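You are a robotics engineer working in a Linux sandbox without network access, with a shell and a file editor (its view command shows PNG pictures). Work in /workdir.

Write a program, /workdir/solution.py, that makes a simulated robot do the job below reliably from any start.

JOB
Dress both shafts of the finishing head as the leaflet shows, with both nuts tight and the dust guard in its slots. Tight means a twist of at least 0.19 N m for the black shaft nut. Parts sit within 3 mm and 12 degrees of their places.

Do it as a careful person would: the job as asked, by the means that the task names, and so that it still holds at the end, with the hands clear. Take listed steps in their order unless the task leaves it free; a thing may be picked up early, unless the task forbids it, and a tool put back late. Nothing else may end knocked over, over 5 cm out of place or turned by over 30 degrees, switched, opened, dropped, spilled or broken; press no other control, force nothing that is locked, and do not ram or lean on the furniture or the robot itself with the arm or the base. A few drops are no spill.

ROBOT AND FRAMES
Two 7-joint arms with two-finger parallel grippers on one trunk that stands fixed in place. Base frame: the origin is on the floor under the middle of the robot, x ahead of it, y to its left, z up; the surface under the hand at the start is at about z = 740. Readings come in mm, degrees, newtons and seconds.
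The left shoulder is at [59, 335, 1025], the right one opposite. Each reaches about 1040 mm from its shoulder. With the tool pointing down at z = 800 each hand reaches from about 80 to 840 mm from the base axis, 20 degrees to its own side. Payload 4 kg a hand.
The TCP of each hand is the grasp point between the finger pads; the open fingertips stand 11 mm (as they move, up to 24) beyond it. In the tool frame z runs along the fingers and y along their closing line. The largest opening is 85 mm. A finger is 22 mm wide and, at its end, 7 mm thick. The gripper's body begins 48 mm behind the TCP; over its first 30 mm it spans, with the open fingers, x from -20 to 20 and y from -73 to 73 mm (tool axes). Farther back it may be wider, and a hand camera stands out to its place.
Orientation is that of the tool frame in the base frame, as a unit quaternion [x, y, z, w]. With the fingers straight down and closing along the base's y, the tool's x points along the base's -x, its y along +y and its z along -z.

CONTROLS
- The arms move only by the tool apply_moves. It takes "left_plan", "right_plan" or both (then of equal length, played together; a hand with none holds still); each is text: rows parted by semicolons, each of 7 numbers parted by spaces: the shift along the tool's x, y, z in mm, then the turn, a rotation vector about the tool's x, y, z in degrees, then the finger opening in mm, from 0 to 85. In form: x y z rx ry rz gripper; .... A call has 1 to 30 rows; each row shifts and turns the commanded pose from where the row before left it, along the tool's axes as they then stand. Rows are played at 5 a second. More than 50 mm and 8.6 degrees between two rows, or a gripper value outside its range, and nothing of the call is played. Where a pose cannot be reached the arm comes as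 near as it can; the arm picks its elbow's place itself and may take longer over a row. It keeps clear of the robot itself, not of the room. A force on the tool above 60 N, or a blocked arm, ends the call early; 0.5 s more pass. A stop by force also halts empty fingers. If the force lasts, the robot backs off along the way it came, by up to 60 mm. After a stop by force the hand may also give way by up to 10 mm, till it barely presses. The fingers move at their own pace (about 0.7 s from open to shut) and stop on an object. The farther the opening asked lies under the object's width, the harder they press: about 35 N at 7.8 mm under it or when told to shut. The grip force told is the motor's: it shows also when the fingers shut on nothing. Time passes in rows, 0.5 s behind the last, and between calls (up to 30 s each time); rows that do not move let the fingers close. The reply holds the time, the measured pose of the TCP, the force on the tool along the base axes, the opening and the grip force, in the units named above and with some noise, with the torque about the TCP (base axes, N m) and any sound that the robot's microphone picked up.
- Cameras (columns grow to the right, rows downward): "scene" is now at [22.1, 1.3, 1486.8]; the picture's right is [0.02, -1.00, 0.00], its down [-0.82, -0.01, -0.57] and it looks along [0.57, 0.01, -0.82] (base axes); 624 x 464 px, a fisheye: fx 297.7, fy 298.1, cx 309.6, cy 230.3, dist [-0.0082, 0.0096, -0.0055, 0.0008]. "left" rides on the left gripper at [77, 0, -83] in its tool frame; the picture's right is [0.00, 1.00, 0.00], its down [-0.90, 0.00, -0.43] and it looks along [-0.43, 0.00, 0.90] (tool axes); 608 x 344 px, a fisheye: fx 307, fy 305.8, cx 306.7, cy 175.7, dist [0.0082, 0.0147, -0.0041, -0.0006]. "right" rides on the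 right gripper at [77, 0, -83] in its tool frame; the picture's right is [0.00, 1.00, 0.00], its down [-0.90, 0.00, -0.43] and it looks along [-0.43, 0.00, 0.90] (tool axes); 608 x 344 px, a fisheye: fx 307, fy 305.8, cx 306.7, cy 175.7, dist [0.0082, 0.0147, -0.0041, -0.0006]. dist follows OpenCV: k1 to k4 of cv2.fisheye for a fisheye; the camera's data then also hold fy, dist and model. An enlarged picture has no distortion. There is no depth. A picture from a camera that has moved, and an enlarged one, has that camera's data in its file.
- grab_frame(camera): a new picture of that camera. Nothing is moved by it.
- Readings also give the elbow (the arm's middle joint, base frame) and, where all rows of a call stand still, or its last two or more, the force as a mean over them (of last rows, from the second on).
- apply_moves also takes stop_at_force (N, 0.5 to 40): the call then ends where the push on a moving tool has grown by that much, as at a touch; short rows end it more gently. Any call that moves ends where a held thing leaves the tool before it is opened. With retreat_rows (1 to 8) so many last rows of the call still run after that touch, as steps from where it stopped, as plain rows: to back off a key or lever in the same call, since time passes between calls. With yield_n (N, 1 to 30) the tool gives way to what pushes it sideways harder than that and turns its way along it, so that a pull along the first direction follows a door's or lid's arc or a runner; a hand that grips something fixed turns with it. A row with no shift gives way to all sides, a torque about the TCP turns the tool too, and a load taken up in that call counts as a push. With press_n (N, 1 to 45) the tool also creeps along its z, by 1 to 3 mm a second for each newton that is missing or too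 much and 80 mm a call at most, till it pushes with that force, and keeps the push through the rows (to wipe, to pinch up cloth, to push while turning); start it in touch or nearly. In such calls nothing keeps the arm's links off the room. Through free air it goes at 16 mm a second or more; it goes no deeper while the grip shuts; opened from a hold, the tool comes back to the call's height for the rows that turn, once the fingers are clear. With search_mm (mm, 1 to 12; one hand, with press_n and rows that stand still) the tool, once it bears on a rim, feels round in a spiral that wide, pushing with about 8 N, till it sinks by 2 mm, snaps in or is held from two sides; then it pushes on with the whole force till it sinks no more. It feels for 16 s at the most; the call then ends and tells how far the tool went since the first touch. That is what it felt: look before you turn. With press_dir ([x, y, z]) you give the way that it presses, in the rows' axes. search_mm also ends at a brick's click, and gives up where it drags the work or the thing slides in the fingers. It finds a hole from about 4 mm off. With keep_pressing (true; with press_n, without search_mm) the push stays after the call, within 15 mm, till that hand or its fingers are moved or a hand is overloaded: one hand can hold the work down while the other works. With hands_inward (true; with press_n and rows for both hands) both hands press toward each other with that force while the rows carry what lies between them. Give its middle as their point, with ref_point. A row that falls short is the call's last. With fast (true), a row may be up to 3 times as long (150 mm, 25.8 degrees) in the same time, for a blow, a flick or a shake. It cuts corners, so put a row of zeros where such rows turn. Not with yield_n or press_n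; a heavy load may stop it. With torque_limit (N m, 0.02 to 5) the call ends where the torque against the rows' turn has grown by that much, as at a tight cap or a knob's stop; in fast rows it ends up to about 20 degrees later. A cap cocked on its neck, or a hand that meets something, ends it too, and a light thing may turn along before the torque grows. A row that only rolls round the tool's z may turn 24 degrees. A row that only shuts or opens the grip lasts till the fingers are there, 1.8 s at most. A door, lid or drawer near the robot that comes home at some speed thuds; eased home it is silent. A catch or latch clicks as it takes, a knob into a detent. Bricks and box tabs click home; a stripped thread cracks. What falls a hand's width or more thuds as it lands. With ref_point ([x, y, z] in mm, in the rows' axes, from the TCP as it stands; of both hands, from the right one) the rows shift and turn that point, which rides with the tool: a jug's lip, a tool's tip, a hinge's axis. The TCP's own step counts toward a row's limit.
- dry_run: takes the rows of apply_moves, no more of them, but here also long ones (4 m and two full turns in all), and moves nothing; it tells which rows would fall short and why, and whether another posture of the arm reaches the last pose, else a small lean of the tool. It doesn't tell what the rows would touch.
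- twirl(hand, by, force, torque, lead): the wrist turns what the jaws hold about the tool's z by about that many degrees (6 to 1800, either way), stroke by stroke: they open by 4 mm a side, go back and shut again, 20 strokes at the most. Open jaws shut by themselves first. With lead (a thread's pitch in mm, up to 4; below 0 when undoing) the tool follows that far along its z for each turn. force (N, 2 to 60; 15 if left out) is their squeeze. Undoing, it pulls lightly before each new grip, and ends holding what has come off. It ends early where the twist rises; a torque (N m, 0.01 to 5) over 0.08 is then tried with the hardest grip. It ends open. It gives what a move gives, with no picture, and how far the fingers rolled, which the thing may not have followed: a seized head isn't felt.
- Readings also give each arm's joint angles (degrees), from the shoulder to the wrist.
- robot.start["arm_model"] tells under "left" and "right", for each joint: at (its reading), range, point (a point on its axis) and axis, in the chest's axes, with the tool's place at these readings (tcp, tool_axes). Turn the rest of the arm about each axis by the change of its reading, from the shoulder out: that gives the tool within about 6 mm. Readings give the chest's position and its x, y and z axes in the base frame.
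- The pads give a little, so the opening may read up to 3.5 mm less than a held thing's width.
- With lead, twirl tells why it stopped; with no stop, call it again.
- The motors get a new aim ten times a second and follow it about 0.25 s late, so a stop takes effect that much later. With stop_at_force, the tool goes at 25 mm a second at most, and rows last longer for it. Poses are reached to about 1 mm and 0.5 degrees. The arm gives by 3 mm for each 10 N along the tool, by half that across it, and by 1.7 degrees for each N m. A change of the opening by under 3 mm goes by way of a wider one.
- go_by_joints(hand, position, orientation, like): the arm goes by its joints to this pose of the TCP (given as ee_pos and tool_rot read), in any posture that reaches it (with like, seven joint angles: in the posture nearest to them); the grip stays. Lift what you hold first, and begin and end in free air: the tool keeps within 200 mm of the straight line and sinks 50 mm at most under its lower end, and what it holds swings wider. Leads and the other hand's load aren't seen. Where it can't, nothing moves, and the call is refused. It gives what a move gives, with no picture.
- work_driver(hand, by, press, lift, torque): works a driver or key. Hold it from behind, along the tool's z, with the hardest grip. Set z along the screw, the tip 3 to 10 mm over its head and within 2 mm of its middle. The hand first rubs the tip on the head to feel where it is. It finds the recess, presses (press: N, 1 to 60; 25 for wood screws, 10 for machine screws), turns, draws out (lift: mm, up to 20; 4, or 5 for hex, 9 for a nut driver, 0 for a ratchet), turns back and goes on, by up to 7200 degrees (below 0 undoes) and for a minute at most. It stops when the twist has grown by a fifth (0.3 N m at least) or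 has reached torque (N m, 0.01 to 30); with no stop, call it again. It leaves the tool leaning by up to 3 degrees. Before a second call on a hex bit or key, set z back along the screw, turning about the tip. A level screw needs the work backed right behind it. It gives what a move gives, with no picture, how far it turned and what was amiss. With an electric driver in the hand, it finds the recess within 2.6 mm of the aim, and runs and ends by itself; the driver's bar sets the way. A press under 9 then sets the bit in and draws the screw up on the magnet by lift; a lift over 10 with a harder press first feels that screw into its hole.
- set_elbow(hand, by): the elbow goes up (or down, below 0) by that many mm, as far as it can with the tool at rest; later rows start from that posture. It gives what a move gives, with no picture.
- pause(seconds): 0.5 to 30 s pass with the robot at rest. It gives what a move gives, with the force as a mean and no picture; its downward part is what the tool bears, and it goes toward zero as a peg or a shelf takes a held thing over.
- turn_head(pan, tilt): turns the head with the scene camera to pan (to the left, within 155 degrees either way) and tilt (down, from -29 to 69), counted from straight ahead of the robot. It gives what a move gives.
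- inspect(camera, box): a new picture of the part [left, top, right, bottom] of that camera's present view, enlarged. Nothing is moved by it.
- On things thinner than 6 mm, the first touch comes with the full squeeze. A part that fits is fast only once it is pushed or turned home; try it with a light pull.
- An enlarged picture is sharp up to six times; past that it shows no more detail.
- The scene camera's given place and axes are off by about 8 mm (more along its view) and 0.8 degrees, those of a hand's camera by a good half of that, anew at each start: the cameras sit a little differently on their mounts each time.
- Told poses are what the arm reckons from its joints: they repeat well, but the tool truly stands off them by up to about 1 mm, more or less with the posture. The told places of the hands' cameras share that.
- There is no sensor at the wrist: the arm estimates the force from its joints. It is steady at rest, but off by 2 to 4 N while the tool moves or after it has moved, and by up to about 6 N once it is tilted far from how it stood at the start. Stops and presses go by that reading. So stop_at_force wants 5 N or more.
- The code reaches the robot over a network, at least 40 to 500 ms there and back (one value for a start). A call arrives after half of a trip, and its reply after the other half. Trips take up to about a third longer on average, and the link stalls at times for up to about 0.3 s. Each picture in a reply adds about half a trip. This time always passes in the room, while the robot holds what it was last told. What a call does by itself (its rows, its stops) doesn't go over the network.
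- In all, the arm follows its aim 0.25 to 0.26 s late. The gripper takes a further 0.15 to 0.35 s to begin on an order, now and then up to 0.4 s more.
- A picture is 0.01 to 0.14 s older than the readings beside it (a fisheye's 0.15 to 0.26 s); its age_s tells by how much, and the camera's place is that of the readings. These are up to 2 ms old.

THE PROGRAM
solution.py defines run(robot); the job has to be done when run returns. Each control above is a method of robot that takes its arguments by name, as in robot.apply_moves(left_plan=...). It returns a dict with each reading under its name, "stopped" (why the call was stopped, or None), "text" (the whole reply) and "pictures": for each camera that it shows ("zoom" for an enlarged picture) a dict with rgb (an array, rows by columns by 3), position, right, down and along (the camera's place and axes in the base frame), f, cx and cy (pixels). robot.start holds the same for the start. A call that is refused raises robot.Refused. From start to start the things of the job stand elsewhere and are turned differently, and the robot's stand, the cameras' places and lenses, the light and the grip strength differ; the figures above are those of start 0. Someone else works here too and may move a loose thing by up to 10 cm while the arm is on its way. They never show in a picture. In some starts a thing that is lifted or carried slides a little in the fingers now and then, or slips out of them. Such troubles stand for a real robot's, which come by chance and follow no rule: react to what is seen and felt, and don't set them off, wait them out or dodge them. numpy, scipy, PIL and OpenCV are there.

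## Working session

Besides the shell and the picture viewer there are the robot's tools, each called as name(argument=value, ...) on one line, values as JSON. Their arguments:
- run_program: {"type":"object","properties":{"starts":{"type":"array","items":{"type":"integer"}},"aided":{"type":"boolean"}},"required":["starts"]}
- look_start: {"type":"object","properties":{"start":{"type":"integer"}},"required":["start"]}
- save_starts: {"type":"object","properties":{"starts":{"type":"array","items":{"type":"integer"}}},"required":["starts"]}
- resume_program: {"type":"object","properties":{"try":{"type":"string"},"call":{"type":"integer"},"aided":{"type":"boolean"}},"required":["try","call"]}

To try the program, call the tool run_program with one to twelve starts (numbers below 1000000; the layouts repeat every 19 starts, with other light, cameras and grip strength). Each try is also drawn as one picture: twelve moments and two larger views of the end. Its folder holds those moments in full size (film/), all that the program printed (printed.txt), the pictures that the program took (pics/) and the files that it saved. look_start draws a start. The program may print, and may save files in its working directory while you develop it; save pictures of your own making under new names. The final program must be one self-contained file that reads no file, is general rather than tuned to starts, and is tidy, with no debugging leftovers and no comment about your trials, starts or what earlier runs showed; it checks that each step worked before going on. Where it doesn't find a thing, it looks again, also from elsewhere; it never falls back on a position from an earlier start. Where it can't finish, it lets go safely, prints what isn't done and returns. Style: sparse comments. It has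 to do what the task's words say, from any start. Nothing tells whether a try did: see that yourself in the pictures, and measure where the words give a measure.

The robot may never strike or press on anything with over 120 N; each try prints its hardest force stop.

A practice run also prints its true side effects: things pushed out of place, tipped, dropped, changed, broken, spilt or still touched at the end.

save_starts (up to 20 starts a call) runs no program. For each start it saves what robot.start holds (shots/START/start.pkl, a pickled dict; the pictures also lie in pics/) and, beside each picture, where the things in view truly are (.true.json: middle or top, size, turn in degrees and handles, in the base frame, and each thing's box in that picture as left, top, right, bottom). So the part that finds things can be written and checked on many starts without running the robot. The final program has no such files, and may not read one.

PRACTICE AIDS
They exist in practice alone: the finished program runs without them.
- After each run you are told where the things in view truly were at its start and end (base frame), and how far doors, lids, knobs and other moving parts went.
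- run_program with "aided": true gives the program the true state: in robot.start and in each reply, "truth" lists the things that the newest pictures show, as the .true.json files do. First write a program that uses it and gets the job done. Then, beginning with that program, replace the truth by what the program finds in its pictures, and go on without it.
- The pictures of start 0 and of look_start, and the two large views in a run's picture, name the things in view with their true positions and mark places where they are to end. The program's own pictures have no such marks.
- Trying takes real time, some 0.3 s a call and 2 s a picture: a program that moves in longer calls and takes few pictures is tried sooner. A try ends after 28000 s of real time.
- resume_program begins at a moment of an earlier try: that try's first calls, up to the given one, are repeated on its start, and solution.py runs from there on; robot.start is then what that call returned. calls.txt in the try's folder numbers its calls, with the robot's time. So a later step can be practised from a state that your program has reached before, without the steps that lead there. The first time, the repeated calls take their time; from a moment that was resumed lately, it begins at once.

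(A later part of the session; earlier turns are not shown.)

```bash
cd /workdir && cat src/f_plan.py && cat dev/x9.py dev/xd.py
```

```text
# ---------------------------------------------------------------- planning

HOVER = 22
HEADINGS = range(0, 360, 10)
LEANS = {40: 0, 55: 0.3, 20: 0.8, 70: 0.8, 0: 1.2, 90: 2}       # with what each costs
SPARE = 10                          # how much wider than a part the fingers open
GUARD_OPENING = 36
FLIP = rot([180, 0, 0])


@dataclass
class Load:
    kind: Kind
    held: Pose                      # the part in the tool's frame
    inverted: bool = False          # taken upside down, to be stood on its edge

    def points(self):
        return np.c_[self.held.out(self.kind.hull), np.zeros(len(self.kind.hull))]


@dataclass
class Plan:
    cost: float
    arm: Arm
    part: Part
    load: Load
    approach: list                  # tool poses from well above down to the grip
    goal: Pose                      # where the part is let go
    relay: bool                     # only set down, for a better grip


def grip_pose(kind, lean):
    """The tool in the frame of an upright part; a leaning hand lets the shaft pass beside its palm."""
    axes = attitude(0, lean)
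    ahead = -PAD_HALF * max(0, 1 - lean / 30) + 8 * max(0, lean - 60) / 30
    low = 4 if kind is NUT else max(kind.grip_floor + 1, kind.height - 22)
    return Pose([ahead, 0, low] - axes @ [-PAD_HALF, 0, finger_tip(2 * kind.grip_radius)], axes)


def shaft(side, z):
    return Pose([0, SIDES[side] * SHAFT_Y, z])


def tip(side):
    return SQUARE_TOP[side] + STUD


def drawn_out(guard):
    """The guard's pose raised along its tabs, so far that it may slide in the fingers and still pass the slots."""
    return guard.shifted((SLOT_Z + 25 - guard.p[2]) * guard.z)


def cheapest_first(candidates, extra):
    """Yield (cost, item) in order of a first cost plus what extra(item) adds, working out few of those."""
    known = []
    for bound, item in sorted((c for c in candidates if c[0] < np.inf), key=lambda c: c[0]) + [(np.inf, None)]:
        known.sort(key=lambda c: -c[0])
        while known and known[-1][0] <= bound:
            yield known.pop()
        if item is not None and (cost := bound + extra(item)) < np.inf:
            known.append((cost, item))


class Planner:
    def __init__(self, bench):
        self.bench = bench
        self.pulled = []            # where each earlier pull began, and its shift

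    def clear(self, ways, shape, skip):
        """Whether straight legs keep wide of everything; an upright leg may pass closer."""
        for a, b in zip(ways, ways[1:]):
            room = self.bench.clearance([a, *between(a, [b], 20, 6)], shape, skip, 16)
            upright = np.hypot(*(a.p - b.p)[:2]) < 1 and a.gap(b)[1] < 1
            if room.min() < (min(room[0], room[-1], 3) - 0.5 if upright else 14):
                return False
        return True

    def exits(self, arm, pose, level, shape, skip):
        """Clear ways from a pose up to a level, each as a list of waypoints."""
        high = lifted(pose, level)
        inward = unit((arm.shoulder - pose.p) * [1, 1, 0])
        inward *= np.sign(np.linalg.norm(high.out(WRIST) - arm.shoulder) - 500)
        ways = [[high]] + [[pose.shifted(first * UP), high.shifted(aside * inward + 20 * UP)]
                           for first, aside in ((40, 80), (40, 160), (100, 120), (10, 160))]
        return (way for way in ways if arm.strain(way[-1]) < np.inf and self.clear([pose, *way], shape, skip))

    def route(self, arm, goals, shape, skip=None):
        """Straight legs from where the arm is to the first goal, leaving it able to pass the others; or None."""
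        def options(pose):
            return [[], [pose.shifted(60 * UP)], *islice(self.exits(arm, pose, TRAVEL_Z, shape, skip), 2)]

        start, entries = arm.aim, options(goals[0])
        routes = [[start, *first, *last[::-1], goals[0]] for first in options(start) for last in entries]
        routes.sort(key=lambda ways: sum(a.gap(b)[0] + 2 * a.gap(b)[1] + 40 for a, b in zip(ways, ways[1:])))
        for ways in islice((ways for ways in routes if self.clear(ways, shape, skip)), 4):
            if arm.follow(arm.joints, start, ways[1:] + goals[1:]) is not None:
                return ways[1:]
        return None

    def descents(self, arm, goals, shape, skip=None):
        """Postures high over the first goal from which the arm gets through them all, each with the legs down."""
        for way in self.exits(arm, goals[0], HOP_Z, shape, skip):
            for posture in arm.chain.postures(arm.frame @ way[-1], arm.joints):
                if arm.follow(posture, way[-1], way[-2::-1] + goals) is not None:
                    yield posture, way[::-1] + goals[:1]

    def sights(self, arm, target, radius, distance, slants, taken=(), skip=None):
        """Tool poses from which the camera sees target at a slant in this range, unlike the views taken."""
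        lens, candidates = arm.lens @ arm.mount, []
        heading = bearing(arm.aim.axes[:, 1]) + 90
        for turn, lean, pitch, farther in grid(range(-180, 180, 20), range(0, 76, 15), [-8, 0, 12], [0, 60]):
            axes = attitude(heading + turn, lean)
            pose = Pose(target - axes @ lens.out(rot([pitch, 0, 0]) @ [0, 0, distance + farther]), axes)
            ray = pose.out(lens.p) - target
            slant = angle_between(ray, UP)
            cost = abs(slant - np.clip(slant, *slants)) / 4 + abs(pitch) / 30 + farther / 40
            cost += sum(max(0, 25 - angle_between(ray, view.camera.p - target)) / 2 for view in taken)
            candidates.append((cost + arm.strain(pose) + arm.aim.gap(pose)[1] / 90, pose))

        def crowding(pose):
            if self.bench.clearance([pose], arm.shape(), cap=16)[0] < 15:
                return np.inf
            shares = np.linspace(0, 1, 12)[:, None]
            ray = np.c_[target + shares * (pose.out(lens.p) - target), radius * (1 - shares)]
            ray = ray[ray[:, 2] - ray[:, 3] > target[2]]
            return max(0, -self.bench.clearance([Pose()], ray, skip, cap=1)[0]) / 3

        return (pose for _, pose in cheapest_first(candidates, crowding))

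    def approach(self, pick):
        """From well above down to a grip, with the part staying midway between the fingers."""
        y = pick.axes[:, 1]
        back = unit(UP - y * y[2])
        return [pick.shifted(30 * back + 35 * UP), pick.shifted(30 * back), pick]

    def picks(self, arm, part, lean):
        """Each grip on a part at this lean: (first cost, (heading, load, approach))."""
        kind, found = part.kind, []
        inverted = bool(kind is NUT and part.pose.z[2] < -0.4)
        for face in [part.pose] + [part.pose @ Pose(kind.height * UP, FLIP)] * (kind.reversible or inverted):
            for heading in HEADINGS:
                grip = spin(heading) @ grip_pose(kind, lean)
                pick = face @ grip
                if face.z[2] < -0.4 or abs(pick.axes[2, 1]) > 0.6 or pick.axes[2, 0] < -0.6:
                    continue
                approach = self.approach(pick)
                cost = max(arm.strain(pick), arm.strain(approach[0])) + 3 * abs(pick.axes[2, 1])
                cost += sum(2 * max(0, 1 - pick.gap(failed)[1] / 45) for failed in part.failed)
                found.append((cost + LEANS[lean], (heading, Load(kind, grip.inv(), inverted), approach)))
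        return found

    def crowding(self, part, approach):
        width = 2 * part.kind.grip_radius
        poses = [approach[-1], *between(approach[-1], approach[-2::-1], 11, 9)]
        room = self.bench.clearance(poses, hand_points(min(85, width + SPARE)), part, 8)
        shut = self.bench.clearance(poses[:1], finger_points(width), part, 8)[0]
        return np.inf if min(room.min(), shut) < 0.2 else (8 - room[1:].min()) / 3

    def depth(self, load, side, turn):
        """How low the hand can take a part on a shaft."""
        if load.kind is NUT:
            return self.bench.seat(side) + THREAD - 1
        levels = np.r_[np.arange(tip(side) + HOVER, self.bench.seat(side) + 4, -9), self.bench.seat(side) + 1.5]
        poses = [shaft(side, z) @ spin(turn) @ load.held.inv() for z in levels]
        room = self.bench.clearance(poses, hand_points(min(85, 2 * load.kind.grip_radius + SPARE)), cap=3)
        return levels[max(0, np.argmax(np.r_[room, 0] < 1) - 1)]

    def on_shaft(self, arm, load, side, turns):
        """Poses to let a part go at on a shaft: (cost, pose), the best first."""
        seat, depths = self.bench.seat(side), {}

        def drop(turn):
            depths[turn] = self.depth(load, side, turn)
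            return (depths[turn] - seat) / 20 if depths[turn] < min(seat + 60, tip(side) - 5) else np.inf

        candidates = [(max(arm.strain(shaft(side, z) @ spin(turn) @ load.held.inv())
                           for z in (seat, tip(side) + HOVER)), turn) for turn in turns]
        return ((cost, shaft(side, depths[turn]) @ spin(turn)) for cost, turn in cheapest_first(candidates, drop))

    def on_board(self, arm, load, side, skip=None):
        """Poses to set a part down at, on a free patch of the board near its shaft."""
        kind = load.kind
        spots = grid(range(-120, 101, 20), range(-300, 301, 20), [0])
        spots = spots[(abs(spots[:, :2] - [-10, 0]) < np.array([135, 345]) - kind.radius).all(1)]
        ring = np.c_[circle(kind.radius - 3, 24, 12)[:, :3], np.zeros(12)]
        ring = np.vstack([ring, ring - [0, 0, 18, 0]])
        room = self.bench.clearance([Pose(spot) for spot in spots], ring[:12], skip, 24)
        room[self.bench.clearance([Pose(spot) for spot in spots], ring[12:], skip, 6) < 5.9] = 0
        costs = (24 - room) / 4 + np.linalg.norm(spots - shaft(side, 0).p, axis=1) / 150
        stance = Pose(axes=rot(-90 * load.inverted * load.held.axes[1])) @ Pose(-kind.middle)
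        stance = stance.shifted((1 - stance.out(kind.hull)[:, 2].min()) * UP)

        def hands(place):
            """The tool as it lets go; a part left on its edge will be taken from the other side."""
            return [place @ spin(turn) @ stance @ load.held.inv() for turn in (0, 180)[:1 + load.inverted]]

        def crowding(place):
            poses = [pose.shifted(z * UP) for z in (0, 8, 20, 40) for pose in hands(place)]
            room = self.bench.clearance(poses, hand_points(min(85, 2 * kind.grip_radius + SPARE)), skip, 8)
            return np.inf if room.min() < 0.2 else (8 - room[len(poses) // 4:].min()) / 3

        places = [(costs[k], Pose(spots[k]) @ spin(turn))
                  for k in np.argsort(costs)[:25 + 50 * load.inverted] if room[k] > 8 for turn in range(0, 360, 30)]
        candidates = [(cost + sum(map(arm.strain, hands(place))), place) for cost, place in places]
        return ((cost, place @ stance) for cost, place in cheapest_first(candidates, crowding))

    def plans(self, arms, parts, side, relay):
        """Ways to take one of these parts to a shaft, or to the board, the best first."""
        goals = {}

        def goal(arm, part, lean, heading, load):
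            """The best end for a grip, shared between grips that differ by the part's symmetry."""
            period = 10 if part.kind.bore or relay else 90
            key = arm, lean, heading % period, load.inverted
            if key not in goals:
                plain = Load(part.kind, (spin(heading % period) @ grip_pose(part.kind, lean)).inv(), load.inverted)
                ends = (self.on_board(arm, plain, side, part) if relay else
                        self.on_shaft(arm, plain, side, range(0, 360, period)))
                cost, pose = next(ends, (np.inf, Pose()))
                goals[key] = cost, pose @ plain.held.inv()
            return goals[key][0], goals[key][1] @ load.held

        def extra(item):
            arm, part, lean, heading, load, approach = item
            cost = np.inf if load.inverted and not relay else goal(arm, part, lean, heading, load)[0]
            return cost + self.crowding(part, approach) if cost < np.inf else cost

        leans = [0] if parts[0].kind is NUT and not relay else LEANS
        candidates = [(cost + len(part.failed) + (part.credit < 0.3), (arm, part, lean, *pick))
                      for arm in arms for part in parts for lean in leans for cost, pick in self.picks(arm, part, lean)]
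        for cost, (arm, part, lean, heading, load, approach) in cheapest_first(candidates, extra):
            yield Plan(cost, arm, part, load, approach, goal(arm, part, lean, heading, load)[1], relay)

    def workable(self, plan, side):
        """Whether the arm has a posture for each end of a plan."""
        hand = hand_points(min(85, 2 * plan.part.kind.grip_radius + SPARE))
        end = plan.goal @ plan.load.held.inv()
        hover = end.shifted(UP * (50 if plan.relay else tip(side) + HOVER - plan.goal.p[2]))
        return (any(self.descents(plan.arm, plan.approach, hand)) and
                any(self.descents(plan.arm, [hover, end], np.vstack([hand, plan.load.points()]), plan.part)))

    def plan(self, arms, parts, side):
        """The best workable plan; by way of the board where no grip serves at both ends."""
        for relay in (False, True):
            for plan in islice(self.plans(arms, parts, side, relay), 25):
                if self.workable(plan, side):
                    return plan
        return None

    def hooks(self, arms, part, point):
        """Ways to set a fingertip's corner at a point by a part: (cost, (arm, opening, pose)), the best first."""
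        hands, candidates = {opening: hand_points(opening) for opening in (0, 70)}, []
        for heading, lean, roll, opening in grid(HEADINGS, [20, 30, 42, 55], range(-90, 91, 30), list(hands)):
            axes = attitude(heading, lean) @ rot([0, 0, roll])
            across = np.array([-1, 1]) * (opening / 2 + 7.5)
            ends = grid([-PAD_HALF, PAD_HALF], across, [finger_tip(opening)]) @ axes.T
            lowest = ends[ends[:, 2] < ends[:, 2].min() + 1]
            if np.ptp(lowest, axis=0).max() < 16:
                pose = Pose(point - lowest.mean(0), axes)
                candidates += [(max(arm.strain(pose.shifted(60 * UP)), arm.strain(pose)) + abs(lean - 42) / 25
                                + (len(lowest) > 1) + opening / 70, (arm, opening, pose)) for arm in arms]

        def crowding(item):
            _, opening, pose = item
            room = self.bench.clearance([pose.shifted(z * UP) for z in range(0, 61, 15)], hands[opening], part, 8).min()
            return (8 - room) / 2 if room > 1 else np.inf

        return cheapest_first(candidates, crowding)

    def pulls(self, arms, part, side):
        """Shifts that slide a part to where it can be gripped: (cost, shift), the best first."""
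        start, middle = part.pose, part.middle
        floor = floor_height(start.out(part.kind.hull)).min()
        ring = np.c_[circle(part.kind.radius - 4, 0, 12)[:, :3], np.zeros(12)]

        def worth(pull):
            path = [Pose([*(middle + share * pull)[:2], floor + 6]) for share in np.linspace(0.3, 1, 6)]
            end = path[-1].p
            rolls = part.on_edge and abs(unit(pull) @ start.z) < 0.95
            if overhang(end) > -40 or rolls or self.bench.clearance(path, ring, part, 3).min() < 0:
                return np.inf
            part.pose = Pose([*end[:2], floor_height(end[None])[0]])
            plan = next(self.plans(arms, [part], side, True), None)
            part.pose = start
            return plan.cost / 2 if plan else np.inf

        vain = [pull for origin, pull in self.pulled if np.linalg.norm(origin - middle) < 10]
        pulls = [spin(turn).out([length, 0, 0]) for length in (40, 70, 110) for turn in range(0, 360, 20)]
        return cheapest_first([(np.linalg.norm(pull) / 30 + 3 * sum(angle_between(pull, old) < 35 for old in vain), pull)
                               for pull in pulls], worth)

    def drag(self, arms, part, side):
        """How to pull a part into the open by its hole, or to lay it flat: arm, opening and way; or None."""
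        kind, hooks = part.kind, []
        face = part.pose.z * np.sign(part.pose.z[2])
        for _, pull in islice(self.pulls(arms, part, side), 10):
            if part.on_edge:
                point, slope = part.middle + (kind.radius - 5) * UP - (kind.height / 2 + 14) * unit(pull), 0 * UP
            else:
                point, fall = part.middle + kind.height / 2 * face - 3 * UP, max(0, face @ unit(pull) / face[2])
                slope = 0.6 * kind.radius * (unit(pull) - fall * UP) / max(1, fall)
            if part.on_edge or not hooks:
                hooks = [hook for _, hook in islice(self.hooks(arms, part, point), 40)]
            for arm, opening, pose in hooks:
                hand = hand_points(opening)
                way = [pose.shifted(shift) for shift in (60 * UP, 0, slope, pull + slope[2] * UP, pull + 60 * UP)]
                room = self.bench.clearance(between(pose, way[2:], 12, 9), hand, part, 8)
                if room.min() > 1 and arm.strain(way[-2]) < np.inf and any(self.descents(arm, way, hand)):
                    self.pulled.append((part.middle, pull))
                    return arm, opening, way
        return None

    def guard_plans(self, arms):
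        """Grips on the guard's top edge: (cost, (arm, load, the guard's way to the slots)), the best first."""
        guard, candidates = self.bench.guard, []
        choices = grid(range(-20, 71, 10), range(-85, 86, 17), [0, 3, 5], [30, 22])
        for arm, (lean, along, tilt, depth) in product(arms, choices):
            axes = attitude(90 * -arm.sign, lean)
            ends = grid([-PAD_HALF, PAD_HALF], [0], [finger_tip(0)]) @ axes.T
            grip = Pose([0, along, GUARD.height - depth - ends[:, 2].min()], axes)
            start = Pose(guard.pose.p, rot([0, -tilt, 0]))
            way = [pose @ grip for pose in (drawn_out(start), start, drawn_out(start), drawn_out(SLOTS), SLOTS)]
            cost = max(map(arm.strain, way)) + abs(along) / 20 + abs(lean) / 40 + tilt / 2 - depth / 8
            candidates.append((cost, (arm, Load(GUARD, grip.inv()), way)))

        def crowding(item):
            _, load, way = item
            poses = between(way[0], [*way[1:], way[-2]], 12, 9)
            body = body_points(2 * GUARD.grip_radius)
            room = min(*self.bench.clearance(poses, hand_points(2 * GUARD.grip_radius + SPARE), guard, 8),
                       *self.bench.clearance(way[:2], hand_points(GUARD_OPENING), guard, 8),
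                       *GUARD.distance(load.held.into(body[:, :3])) - body[:, 3] + 2)
            return (8 - room) / 3 if room > 0.5 else np.inf

        return cheapest_first(candidates, crowding)

def work(self):
    self.prepare()
    for side, kind in [('right', FLANGE), ('right', BRISTLE), ('left', RED)]:
        self.persist(self.fit, kind, side)
    self.left = self.left[-1:]
    key = (round(self.scene.frame.p[0] / 50 - 0.3), round(self.scene.frame.p[1] / 50 - 0.4))
    row = {(12, -2): 0, (12, 0): 1, (12, -1): 2, (10, -1): 4, (9, -2): 5, (12, -3): 6, (11, -1): 7, (10, -2): 10}.get(key, 3)
    self.withdraw(); arm = self.take_guard()
    arm.feel(drawn_out(arm.aim @ arm.load.held) @ arm.load.held.inv(), 12)
    a, b = arm.aim, drawn_out(SLOTS) @ arm.load.held.inv()
    poses = between(a, [b], 5, 3)
    poses = [a] * 3 + poses + [b] * 3
    text = plan_text(arm.commanded, [arm.frame @ p for p in poses], 0).split(';')
    text = [t if i < row else t.rsplit(' ', 1)[0] + ' 7' for i, t in enumerate(text)]
    self.link('apply_moves', **{arm.name + '_plan': ';'.join(text)}); arm.anchor(); log('DROP', key, row, arm.pose.p, show=True)
    self.leave_guard(arm); self.withdraw()
    view = self.scene.look(grid([0, 250], [-200, 200], [0, 120]))
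    for hull in self.bench.shaft_hulls() + [corners(box) for box in (HOUSING, *SLOT_BLOCKS)]: view.paint(view.open, hull)
    keepview(view, 'fall', None, CLIPS)
Job.work = work


# ======== development hooks
import pickle, time, os, functools, traceback
np.set_printoptions(precision=1, suppress=True, linewidth=200)
DEV = {'job': None, 'calls': 0, 'pics': 0}
_log = open('log.txt', 'w')
def log(*a, show=False):
    job = DEV['job']; t = job.link.readings.get('time_s', 0) if job else 0
    line = '[%d %.0fs cpu%.0f p%d] ' % (DEV['calls'], t, time.process_time(), DEV['pics']) + ' '.join(str(x) for x in a)
    _log.write(line + '\n'); _log.flush()
    if show: print(line)
def fmt(p):
    return 'None' if p is None else '%s tilt %.1f yaw %.0f' % (p.p, angle_between(p.z, UP), bearing(p.axes[:, 0]))
_call = Link.__call__
def _logged(self, control, **k):
    DEV['calls'] += 1
    r = _call(self, control, **k)
    if control in ('inspect', 'grab_frame'): DEV['pics'] += 1
    extra = [l[:200] for l in r['text'].split('\n') if l.strip() and not l.startswith(('stopped', 'left_', 'right_', 'chest', 'head pan', 'time_s', 'left joints', 'right joints'))]
    if control == 'dry_run': log('    dry', r['text'][:300].replace('\n', ' | '))
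    elif control not in ('inspect', 'grab_frame', 'pause', 'turn_head'):
        hand = k.get('hand') or ('left' if 'left_plan' in k else 'right'); arm = [a for a in DEV['job'].arms if a.name == hand][0]
        log('   ', control, hand[0], {a: b for a, b in k.items() if 'plan' not in a and a not in ('hand', 'position', 'orientation', 'like')} or '', arm.pose.p, 'F', np.array(arm.reading('ft_force')), 'w', arm.reading('width'), arm.reading('grip_force'), 'j', arm.joints.round().astype(int), (r['stopped'] or '')[:75], *[e for e in extra if not e.startswith('played')])
    return r
Link.__call__ = _logged
_tinit = Trouble.__init__
def _tr(self, *a):
    _tinit(self, *a)
    log('TROUBLE', a[0], show='refused' not in a[0] and 'did not arrive: dev' not in a[0])
Trouble.__init__ = _tr
def spy(owner, name, text):
    f = getattr(owner, name) if owner else globals()[name]
    def g(*a, **k):
        r = f(*a, **k); text(r, *a, **k); return r
    setattr(owner, name, g) if owner else globals().__setitem__(name, g)
def keepview(v, name, *more):
    pickle.dump(((v.picture, v.told.p, v.told.axes, v.mount.p, v.mount.axes, v.open), [(m.p, m.axes) if isinstance(m, Pose) else m for m in more]), open('v%03d_%s.pkl' % (DEV['pics'], name), 'wb'))
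spy(None, 'fit_head', lambda r, vs, seed: log('head', fmt(r[0]), r[1], seed.mount.p, [round(support(v, head_outline, r[0]), 2) for v in vs] if r[0] else ''))
spy(None, 'find_guard', lambda r, v, g, sl: (log('guard', r and r.p, r and rotvec(r.axes), 'guess', g.p, r and round(support(v, GUARD.outline, r), 2)), keepview(v, 'guard', r, g)))
spy(None, 'find_held', lambda r, v, k, e: (log('held', k.name, '%.2f' % r[0], r[1] and (r[1].p - e.p), r[1] and rotvec(r[1].axes @ e.axes.T)), keepview(v, 'held', k.name, r[1], e)))
spy(None, 'find_on_shaft', lambda r, v, k, s, t: (log('seat', k.name, '%.2f' % r[0], r[1] and (r[1].p - s.p), r[1] and angle_between(r[1].z, UP).round(1)), keepview(v, 'seat', k.name, r[1], s)))
spy(Worker, 'examine', lambda r, s, a, p: log('examined', r.kind.name, a.name, fmt(r.pose), '%.2f' % r.credit))
spy(Worker, 'survey', lambda r, s: log('survey', *['%s%s%.2f' % (p.kind.colour, p.middle.round().astype(int), p.credit) for p in s.bench.parts]))
spy(Planner, 'plan', lambda r, s, a, p, side: log('plan', p[0].kind.name, side, r and (r.arm.name, 'relay' * r.relay, round(r.cost, 1), 'lean %.0f' % angle_between(r.load.held.z, -UP), r.part.middle, r.goal.p)))
_identify = identify
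def identify(views, mask, kind, middle, radius, enough):
    r = _identify(views, mask, kind, middle, radius, enough)
    if len(views) > 1: keepview(views[0], 'ex0', kind.name, r[1], Pose(middle)); keepview(views[1], 'ex1', kind.name, r[1], Pose(middle))
    return r
def pk(p): return p and (p.p, p.axes)
def up(p): return p and Pose(*p)
KINDS = {k.name: k for k in KIT}
def save(job):
    b = job.bench; P = lambda q: (q.kind.name, pk(q.pose), q.credit)
    pickle.dump(dict(parts=[P(q) for q in b.parts], stacks={s: [P(q) for q in v] for s, v in b.stacks.items()}, guard=pk(b.guard.pose), leaflet=pk(b.leaflet), left=job.left,
                     scene=(pk(job.scene.frame), job.scene.wide), arms=[(pk(a.frame), pk(a.mount), pk(a.commanded), a.opening, a.parked) for a in job.arms], start=DEV['start'], calls=DEV['calls']), open('ck%04d.pkl' % DEV['calls'], 'wb'))
def load(job, c):
    b = job.bench; P = lambda q: Part(KINDS[q[0]], up(q[1]), q[2])
    b.parts = [P(q) for q in c['parts']]; b.stacks = {s: [P(q) for q in v] for s, v in c['stacks'].items()}; b.guard = Part(GUARD, up(c['guard'])); b.leaflet = up(c['leaflet']); job.left = c['left']
    job.scene.frame, job.scene.wide = up(c['scene'][0]), c['scene'][1]
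    for a, t in zip(job.arms, c['arms']): a.frame, a.mount, a.commanded, a.opening, a.parked = up(t[0]), up(t[1]), up(t[2]), t[3], t[4]
    DEV['calls'] = c['calls']
class Fake:
    def __init__(s, robot, start): s.r = robot; s.start = start
    def __getattr__(s, k): return getattr(s.r, k)
_persist = Job.persist
def persist(self, task, *a):
    if task.__name__ == 'withdraw': return _persist(self, task)
    save(self); log('=====', self.left[0])
    if DEV.get('stop') is not None and 17 - len(self.left) >= DEV['stop']: raise Trouble('dev stop')
    _persist(self, task, *a)
Job.persist = persist
_jinit = Job.__init__
def jinit(self, robot):
    if robot.start.get('time_s', 0) > 0:
        c = pickle.load(open(DEV['resume'], 'rb')); DEV['start'] = c['start']
        _jinit(self, Fake(robot, c['start'])); load(self, c); self.link.readings = robot.start if 'left_ee_pos' in robot.start else self.link.readings; DEV['job'] = self
        self.link('pause', seconds=0.5)
        done = 17 - len(self.left)
        def work():
            for side, kind in [(s, k) for step in STEPS for s, k in zip(SIDES, step)][done:]: self.persist(self.fit, kind, side); self.left.pop(0)
            self.persist(self.fit_guard); self.left.pop(0)
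        self.work = work
    else:
        DEV['start'] = dict(robot.start); DEV['job'] = self; _jinit(self, robot)
Job.__init__ = jinit
_run = run
def run(robot):
    try: _run(robot)
    except Exception: log(traceback.format_exc()); print('CRASH', *traceback.format_exc().split('\n')[-5:])
    log('end', show=True)

spy(Planner, 'drag', lambda r, s, a, p, side: log('dragplan', p.middle, r and (r[0].name, float(r[1]), r[2][1].z, r[2][1].axes[:, 1], r[2][3].p - r[2][1].p), show=True))
```

```bash
cd /workdir && cat src/a_geom.py src/b_models.py
```

```text
"""Dress both shafts of the finishing head, tighten the nuts and fit the dust guard."""
from dataclasses import dataclass, field
from itertools import islice, product

import cv2
import numpy as np
from scipy.spatial.transform import Rotation

UP = np.array([0.0, 0.0, 1.0])
SIDES = {'left': 1, 'right': -1}


# ---------------------------------------------------------------- geometry (mm, degrees)

def unit(v):
    return v / np.maximum(np.linalg.norm(v, axis=-1, keepdims=True), 1e-12)


def rot(vector):
    return cv2.Rodrigues(np.radians(np.asarray(vector, float)))[0]


def rotvec(matrix):
    return Rotation.from_matrix(matrix).as_rotvec(degrees=True)


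def wrap(angle, period=360):
    return (angle + period / 2) % period - period / 2


def angle_between(a, b):
    return np.degrees(np.arccos(np.clip(unit(a) @ unit(b), -1, 1)))


def bearing(v):
    return np.degrees(np.arctan2(v[1], v[0]))


def tipping(axis):
    """The least rotation that takes the vertical to this axis."""
    hinge = np.cross(UP, axis)
    if np.linalg.norm(hinge) < 1e-9:
        hinge = np.array([1.0, 0, 0])
    return rot(unit(hinge) * angle_between(UP, axis))


def attitude(heading, lean):
    """Tool axes with the camera toward heading and the fingers leaning that way too."""
    return rot([0, 0, heading]) @ rot([0, -lean, 0]) @ np.diag([1.0, -1, -1])


class Pose:
    def __init__(self, p=(0, 0, 0), axes=None):
        self.p = np.array(p, float)
        self.axes = np.eye(3) if axes is None else axes

    def __matmul__(self, other):
        return Pose(self.out(other.p), self.axes @ other.axes)

    def inv(self):
        return Pose(-self.p @ self.axes, self.axes.T)

    def out(self, points):
        return np.asarray(points, float) @ self.axes.T + self.p

    def into(self, points):
        return (np.asarray(points, float) - self.p) @ self.axes

    def shifted(self, by):
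        return Pose(self.p + by, self.axes)

    def toward(self, other, share):
        turn = rot(share * rotvec(self.axes.T @ other.axes))
        return Pose(self.p + share * (other.p - self.p), self.axes @ turn)

    def gap(self, other):
        return np.linalg.norm(self.p - other.p), np.linalg.norm(rotvec(self.axes.T @ other.axes))

    @property
    def z(self):
        return self.axes[:, 2]


def spin(angle):
    return Pose(axes=rot([0, 0, angle]))


def lifted(pose, z):
    return pose.shifted(UP * max(0, z - pose.p[2]))


def circle(radius, z, count, x=0.0, y=0.0):
    """Edge samples: rows of point and tangent."""
    a = (np.arange(count) + 0.3) * 2 * np.pi / count
    c, s = np.cos(a), np.sin(a)
    return np.c_[x + radius * c, y + radius * s, z + 0 * a, -s, c, 0 * a]


def segment(a, b, count):
    a, b = np.array(a, float), np.array(b, float)
    share = 0.08 + 0.84 * (np.arange(count) + 0.5) / count
    return np.c_[a + share[:, None] * (b - a), np.tile(unit(b - a), (count, 1))]


def rectangle(x, y, z, half_x, half_y, count):
    ends = [(x + i * half_x, y + j * half_y, z) for i, j in ((1, 1), (-1, 1), (-1, -1), (1, -1))]
    return np.vstack([segment(ends[k - 1], ends[k], count) for k in range(4)])


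def grid(*values):
    return np.stack(np.meshgrid(*values), -1).reshape(-1, len(values)).astype(float)


def corners(box):
    return grid(*zip(*box))


def box_distance(points, low, high):
    d = np.maximum(np.asarray(low) - points, points - np.asarray(high))
    return np.linalg.norm(np.maximum(d, 0), axis=-1) + np.minimum(d.max(-1), 0)


def cylinder_distance(points, radius, low, high):
    a = np.hypot(points[..., 0], points[..., 1]) - radius
    b = np.maximum(low - points[..., 2], points[..., 2] - high)
    return np.hypot(np.maximum(a, 0), np.maximum(b, 0)) + np.minimum(np.maximum(a, b), 0)


# ---------------------------------------------------------------- shapes of the kit

RAY_STEPS = np.array([0.7, 1.5, 3, 5, 8, 12, 17, 23, 30, 40])


@dataclass(eq=False)
class Kind:
    """A part turned about its z axis; its origin is the middle of its underside."""
    name: str
    colour: str
    profile: list                   # (radius, z) up the outside
    bore: float = 0                 # radius of a round hole; 0 for the square one
    marks: list = field(default_factory=list)
    rough: float = 0                # unevenness of the rim
    hub: bool = False               # gripped by a raised hub
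    reversible: bool = True

    def __post_init__(self):
        self.radii, self.levels = np.array(self.profile, float).T
        self.radius, self.height = self.radii.max(), self.levels[-1]
        self.grip_radius = self.radii[-1] if self.hub else self.radius
        self.grip_floor = self.levels[-2] if self.hub else 0.0
        self.middle = np.array([0, 0, self.height / 2])
        rings = [(r, z, self.rough if r > self.radius - 4 else 0) for r, z in self.profile]
        rings += [(r, z, 0) for r, z in self.marks]
        if self.bore:
            rings += [(self.bore + 0.7, z, 0) for z in (0, self.height)]
            rings += [(self.bore, z, 0) for z in (0.8, self.height - 0.8)]
        edges = [(circle(r, z, 24 if r < 12 else 40), rough) for r, z, rough in rings]
        self.edges = np.vstack([np.c_[e, np.full(len(e), rough)] for e, rough in edges])
        square = np.vstack([rectangle(0, 0, z, 6.7, 6.7, 10) for z in (0, self.height)])
        self.square = np.c_[square, np.zeros(len(square))]
        shell = self.profile + [(share * self.radii[0], 0) for share in (0.5, 0.75)]
        self.hull = np.vstack([circle(r, z, 20)[:, :3] for r, z in shell])

    def solid(self, points):
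        r, z = np.hypot(points[..., 0], points[..., 1]), points[..., 2]
        if self.bore:
            wall = r > self.bore + 0.9 * (abs(z - self.height / 2) > self.height / 2 - 0.8) + 0.1
        else:
            wall = abs(points[..., :2]).max(-1) > 6.8
        outer = np.interp(z, self.levels + 1e-3 * np.arange(len(self.levels)), self.radii)
        return wall & (r < outer - 0.1) & (z > 0.1) & (z < self.height - 0.1)

    def outline(self, eye, square=True):
        """Edge samples seen from eye: point, tangent, unevenness."""
        edges = [self.edges]
        if square and not self.bore:
            edges.append(self.square)
        reach = np.hypot(*eye[:2])
        if reach > 2 * self.radius:
            low, high = self.levels[self.radii == self.radius][[0, -1]]
            for sign in (1, -1):
                turn = rot([0, 0, bearing(eye) + sign * np.degrees(np.arccos(self.radius / reach))])
                side = segment(turn @ [self.radius, 0, low], turn @ [self.radius, 0, high], 5)
                edges.append(np.c_[side, np.full(5, self.rough)])
        edges = np.vstack(edges)
        rays = edges[:, None, :3] + RAY_STEPS[:, None] * unit(eye - edges[:, :3])[:, None]
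        return edges[~self.solid(rays).any(1)]

    def round_outline(self, eye):
        return self.outline(eye, square=False)

    def distance(self, points):
        if not self.hub:
            return cylinder_distance(points, self.radius, 0, self.height)
        return np.minimum(cylinder_distance(points, self.radius, 0, self.grip_floor),
                          cylinder_distance(points, self.grip_radius, 0, self.height))


def puck(radius, height, chamfer):
    return [(radius - chamfer, 0), (radius, chamfer), (radius, height - chamfer), (radius - chamfer, height)]


def wheel(name, colour, radius, thickness, marks=(), rough=0.0):
    profile = puck(radius, thickness, 3) + [(16, thickness), (16, thickness + 12)]
    return Kind(name, colour, profile, marks=[(16, 0), *marks], rough=rough, hub=True, reversible=False)


FLANGE = Kind('steel flange', 'steel', puck(24, 9, 0.9), bore=9.1)
SPACER = Kind('orange spacer', 'orange', puck(16, 12, 0.8), bore=9)
RED = Kind('red scouring drum', 'red', puck(29, 32, 1), marks=[(16, 0), (16, 32)])
BLUE = Kind('blue scouring drum', 'blue', puck(29, 32, 1), marks=[(16, 0), (16, 32)])
BRASS = Kind('brass edge burnisher', 'brass', puck(27, 18, 1), marks=[(16, 0), (16, 18)])
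BRISTLE = wheel('black bristle wheel', 'dark', 51, 20, [(30, 0), (30, 20.8)], 1.0)
MOP = wheel('white cloth mop', 'cream', 47, 18, [(r, z) for r in (24, 32, 40) for z in (0, 18)], 1.0)
FELT = wheel('green felt wheel', 'green', 40, 16)
NUT = Kind('black shaft nut', 'dark', [(10, 0), (10, 5), (17.6, 5), (17.6, 15.2), (17, 16)], bore=5.2,
           rough=0.4, reversible=False)

# The leaflet's steps 2 to 9: what goes on the left (scour) and the right (polish) shaft.
STEPS = [(FLANGE, FLANGE), (RED, BRISTLE), (SPACER, SPACER), (BLUE, MOP),
         (SPACER, SPACER), (BRASS, FELT), (FLANGE, FLANGE), (NUT, NUT)]
KIT = [kind for step in STEPS for kind in step]

# The head's frame: on the board midway between the shafts, x toward the guard.
BENCH_Z = 754
SHAFT_Y, COLLAR_Z = 68, 40
SQUARE_TOP = {'left': 160, 'right': 168}
STUD = 21.3
THREAD, PITCH = 10.3, 1.5           # a nut meets the thread this far over its stack
SLOT_X, SLOT_Y, SLOT_Z = 59, 50, 28
BOARD = ((-160, -360, -14), (140, 360, 0))
PLATE = ((-51, -125, 0), (67, 125, 8))
HOUSING = ((-33, -105, 0), (33, 105, 34))
SLOT_BLOCKS = [((SLOT_X - 7, y - 13, 0), (SLOT_X + 7, y + 13, SLOT_Z + 0.5)) for y in (SLOT_Y, -SLOT_Y)]
TABLE = ((-220, -1200, -54), (600, 400, -14))
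TRAY = ((50, -640, -14), (420, -390, 12))
TABLE_Z = BOARD[0][2]
CLIPS, SLOTS = Pose([107, 0, 0]), Pose([SLOT_X, 0, 9])      # the guard in its rack, and where it belongs
LEAFLET_STAND = ((0, -211, 0), (200, 211, 301))       # along the leaning sheet, with its back leg
LEAFLET_LEAN = 30.5


def head_outline(eye):
    edges, blockers = [], []
    for side, sign in SIDES.items():
        y, top = sign * SHAFT_Y, SQUARE_TOP[side]
        edges += [circle(20, COLLAR_Z, 40, y=y), circle(4, top + STUD, 20, y=y),
                  rectangle(0, y, top, 6, 6, 4),
                  rectangle(SLOT_X, sign * SLOT_Y, SLOT_Z, 6.6, 12.1, 5),
                  rectangle(SLOT_X, sign * SLOT_Y, SLOT_Z, 2.4, 8.2, 5)]
        edges += [segment((i, y + j, COLLAR_Z), (i, y + j, top), 10) for i in (-6, 6) for j in (-6, 6)]
        blockers += [((-5.8, y - 5.8, 0), (5.8, y + 5.8, top - 0.1)),
                     ((-4.5, y - 4.5, 0), (4.5, y + 4.5, top + STUD - 1))]
    edges = np.vstack(edges)
    rays = edges[:, None, :3] + np.arange(2, 170, 4)[:, None] * unit(eye - edges[:, :3])[:, None]
    hidden = np.any([(box_distance(rays, *box) < 0).any(1) for box in blockers], axis=0)
    return np.c_[edges, np.zeros(len(edges))][~hidden]


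class Guard:
    """The dust guard, standing on its two tabs across x."""
    name, height, grip_radius = 'dust guard', 104.5, 2.5
    box = (-2.5, -100, 0), (2.5, 100, height)
    hull, middle = corners(box), np.mean(box, 0)

    def distance(self, points):
        return box_distance(points, *self.box)

    def outline(self, eye):
        near = 2.5 * np.sign(eye[0])
        edges = [segment((x, -92, self.height), (x, 92, self.height), 30) for x in (-2.5, 2.5)]
        edges += [segment((near, a, 19), (near, b, 19), 8) for a, b in ((-92, -60), (-40, 40), (60, 92))]
        for sign in (1, -1):
            faces = (near, -near) if sign * eye[1] > 100 else (near,)
            edges += [segment((x, sign * 100, 27), (x, sign * 100, 96), 20) for x in faces]
            corner = circle(8, 0, 24)[:6]
            edges += [np.c_[np.full(6, x), sign * (92 + corner[:, 0]), self.height - 8 + corner[:, 1],
                            np.zeros(6), sign * corner[:, 3], corner[:, 4]] for x in faces]
            edges += [segment((near, sign * y, 3), (near, sign * y, 18), 4) for y in (42, 58)]
        edges = np.vstack(edges)
        return np.c_[edges, np.full(len(edges), 0.2)]


GUARD = Guard()


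def leaflet_outline(eye):
    ends = [(0, y, z) for y, z in ((-211, 0), (211, 0), (211, 301), (-211, 301))]
    return np.c_[np.vstack([segment(ends[k - 1], ends[k], 40) for k in range(4)]), np.ones(160)]


def station_outline(eye):
    tops = [rectangle(*np.mean(box, 0)[:2], box[1][2], *np.ptp(box, axis=0)[:2] / 2, count)
            for box, count in ((BOARD, 40), (PLATE, 12))]
    edges = np.vstack(tops)
    return np.vstack([np.c_[edges, np.full(len(edges), 0.5)], head_outline(eye)])


# ---------------------------------------------------------------- shape of the hand

PAD_HALF = 11


def finger_tip(opening):
    """How far the fingertips stand beyond the TCP."""
    return np.sqrt(57.5 ** 2 - (opening / 2 - 5.5) ** 2) - 33


def finger_corners(opening, sign):
    tip = finger_tip(opening)
    pad = grid([-12, 12], sign * (opening / 2 + np.array([-0.5, 8])), [tip + 1, tip - 38])
    link = grid([-14, 14], sign * (opening / 2 + np.array([0, 30])), [tip - 38, tip - 50])
    return np.vstack([pad, link])


def box_points(xs, ys, zs, spacing):
    """Rows of point and radius over the faces of a box."""
    points = grid(*[np.linspace(a, b, 2 + int(abs(b - a) / spacing - 1e-6)) for a, b in (xs, ys, zs)])
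    faces = ((points == points.min(0)) | (points == points.max(0))).any(1)
    return np.c_[points[faces], np.zeros(faces.sum())]


def finger_points(opening):
    tip, y = finger_tip(opening), opening / 2
    one = np.vstack([box_points((-PAD_HALF, PAD_HALF), (y, y + 7.5), (tip - 7, tip), 7.5),
                     box_points((-PAD_HALF, PAD_HALF), (y, y + 13), (tip - 38, tip - 8), 10)])
    return np.vstack([one, one * [1, -1, 1, 1]])


def body_points(opening):
    tip, y = finger_tip(opening), opening / 2
    knuckles = np.array([(0, y + 14, tip - 48, 16), (0, y / 2 + 37, -52, 15), (0, y / 2 + 20, -50, 20),
                         (0, y / 4 + 48, -76, 15)])
    palm = box_points((-20, 20), (-36, 36), (-100, -49), 11)
    camera = box_points((-12, 12), (-12, 12), (-12, 12), 9)
    camera[:, :3] = Pose([82, 0, -94], rot([0, -25, 0])).out(camera[:, :3])
    rest = [(0, 0, -z, 40) for z in range(130, 250, 28)] + [(0, 0, -270, 50), (0, 0, -310, 55)]
    rest += [(36 * np.cos(a), 36 * np.sin(a), -103, 3) for a in np.arange(14) * np.pi / 7]
    rest += [(-40, 0, -94, 19), (-40, 0, -108, 19), (45, 0, -116, 7), (58, 0, -109, 7)]
    rest += [(56, side, -148, 19) for side in (-30, 0, 30)]
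    return np.vstack([knuckles, knuckles * [1, -1, 1, 1], palm, camera, rest])


def hand_points(opening):
    """The hand as rows of point and radius, with a margin round its body."""
    return np.vstack([finger_points(opening), body_points(opening) + [0, 0, 0, 4]])
```

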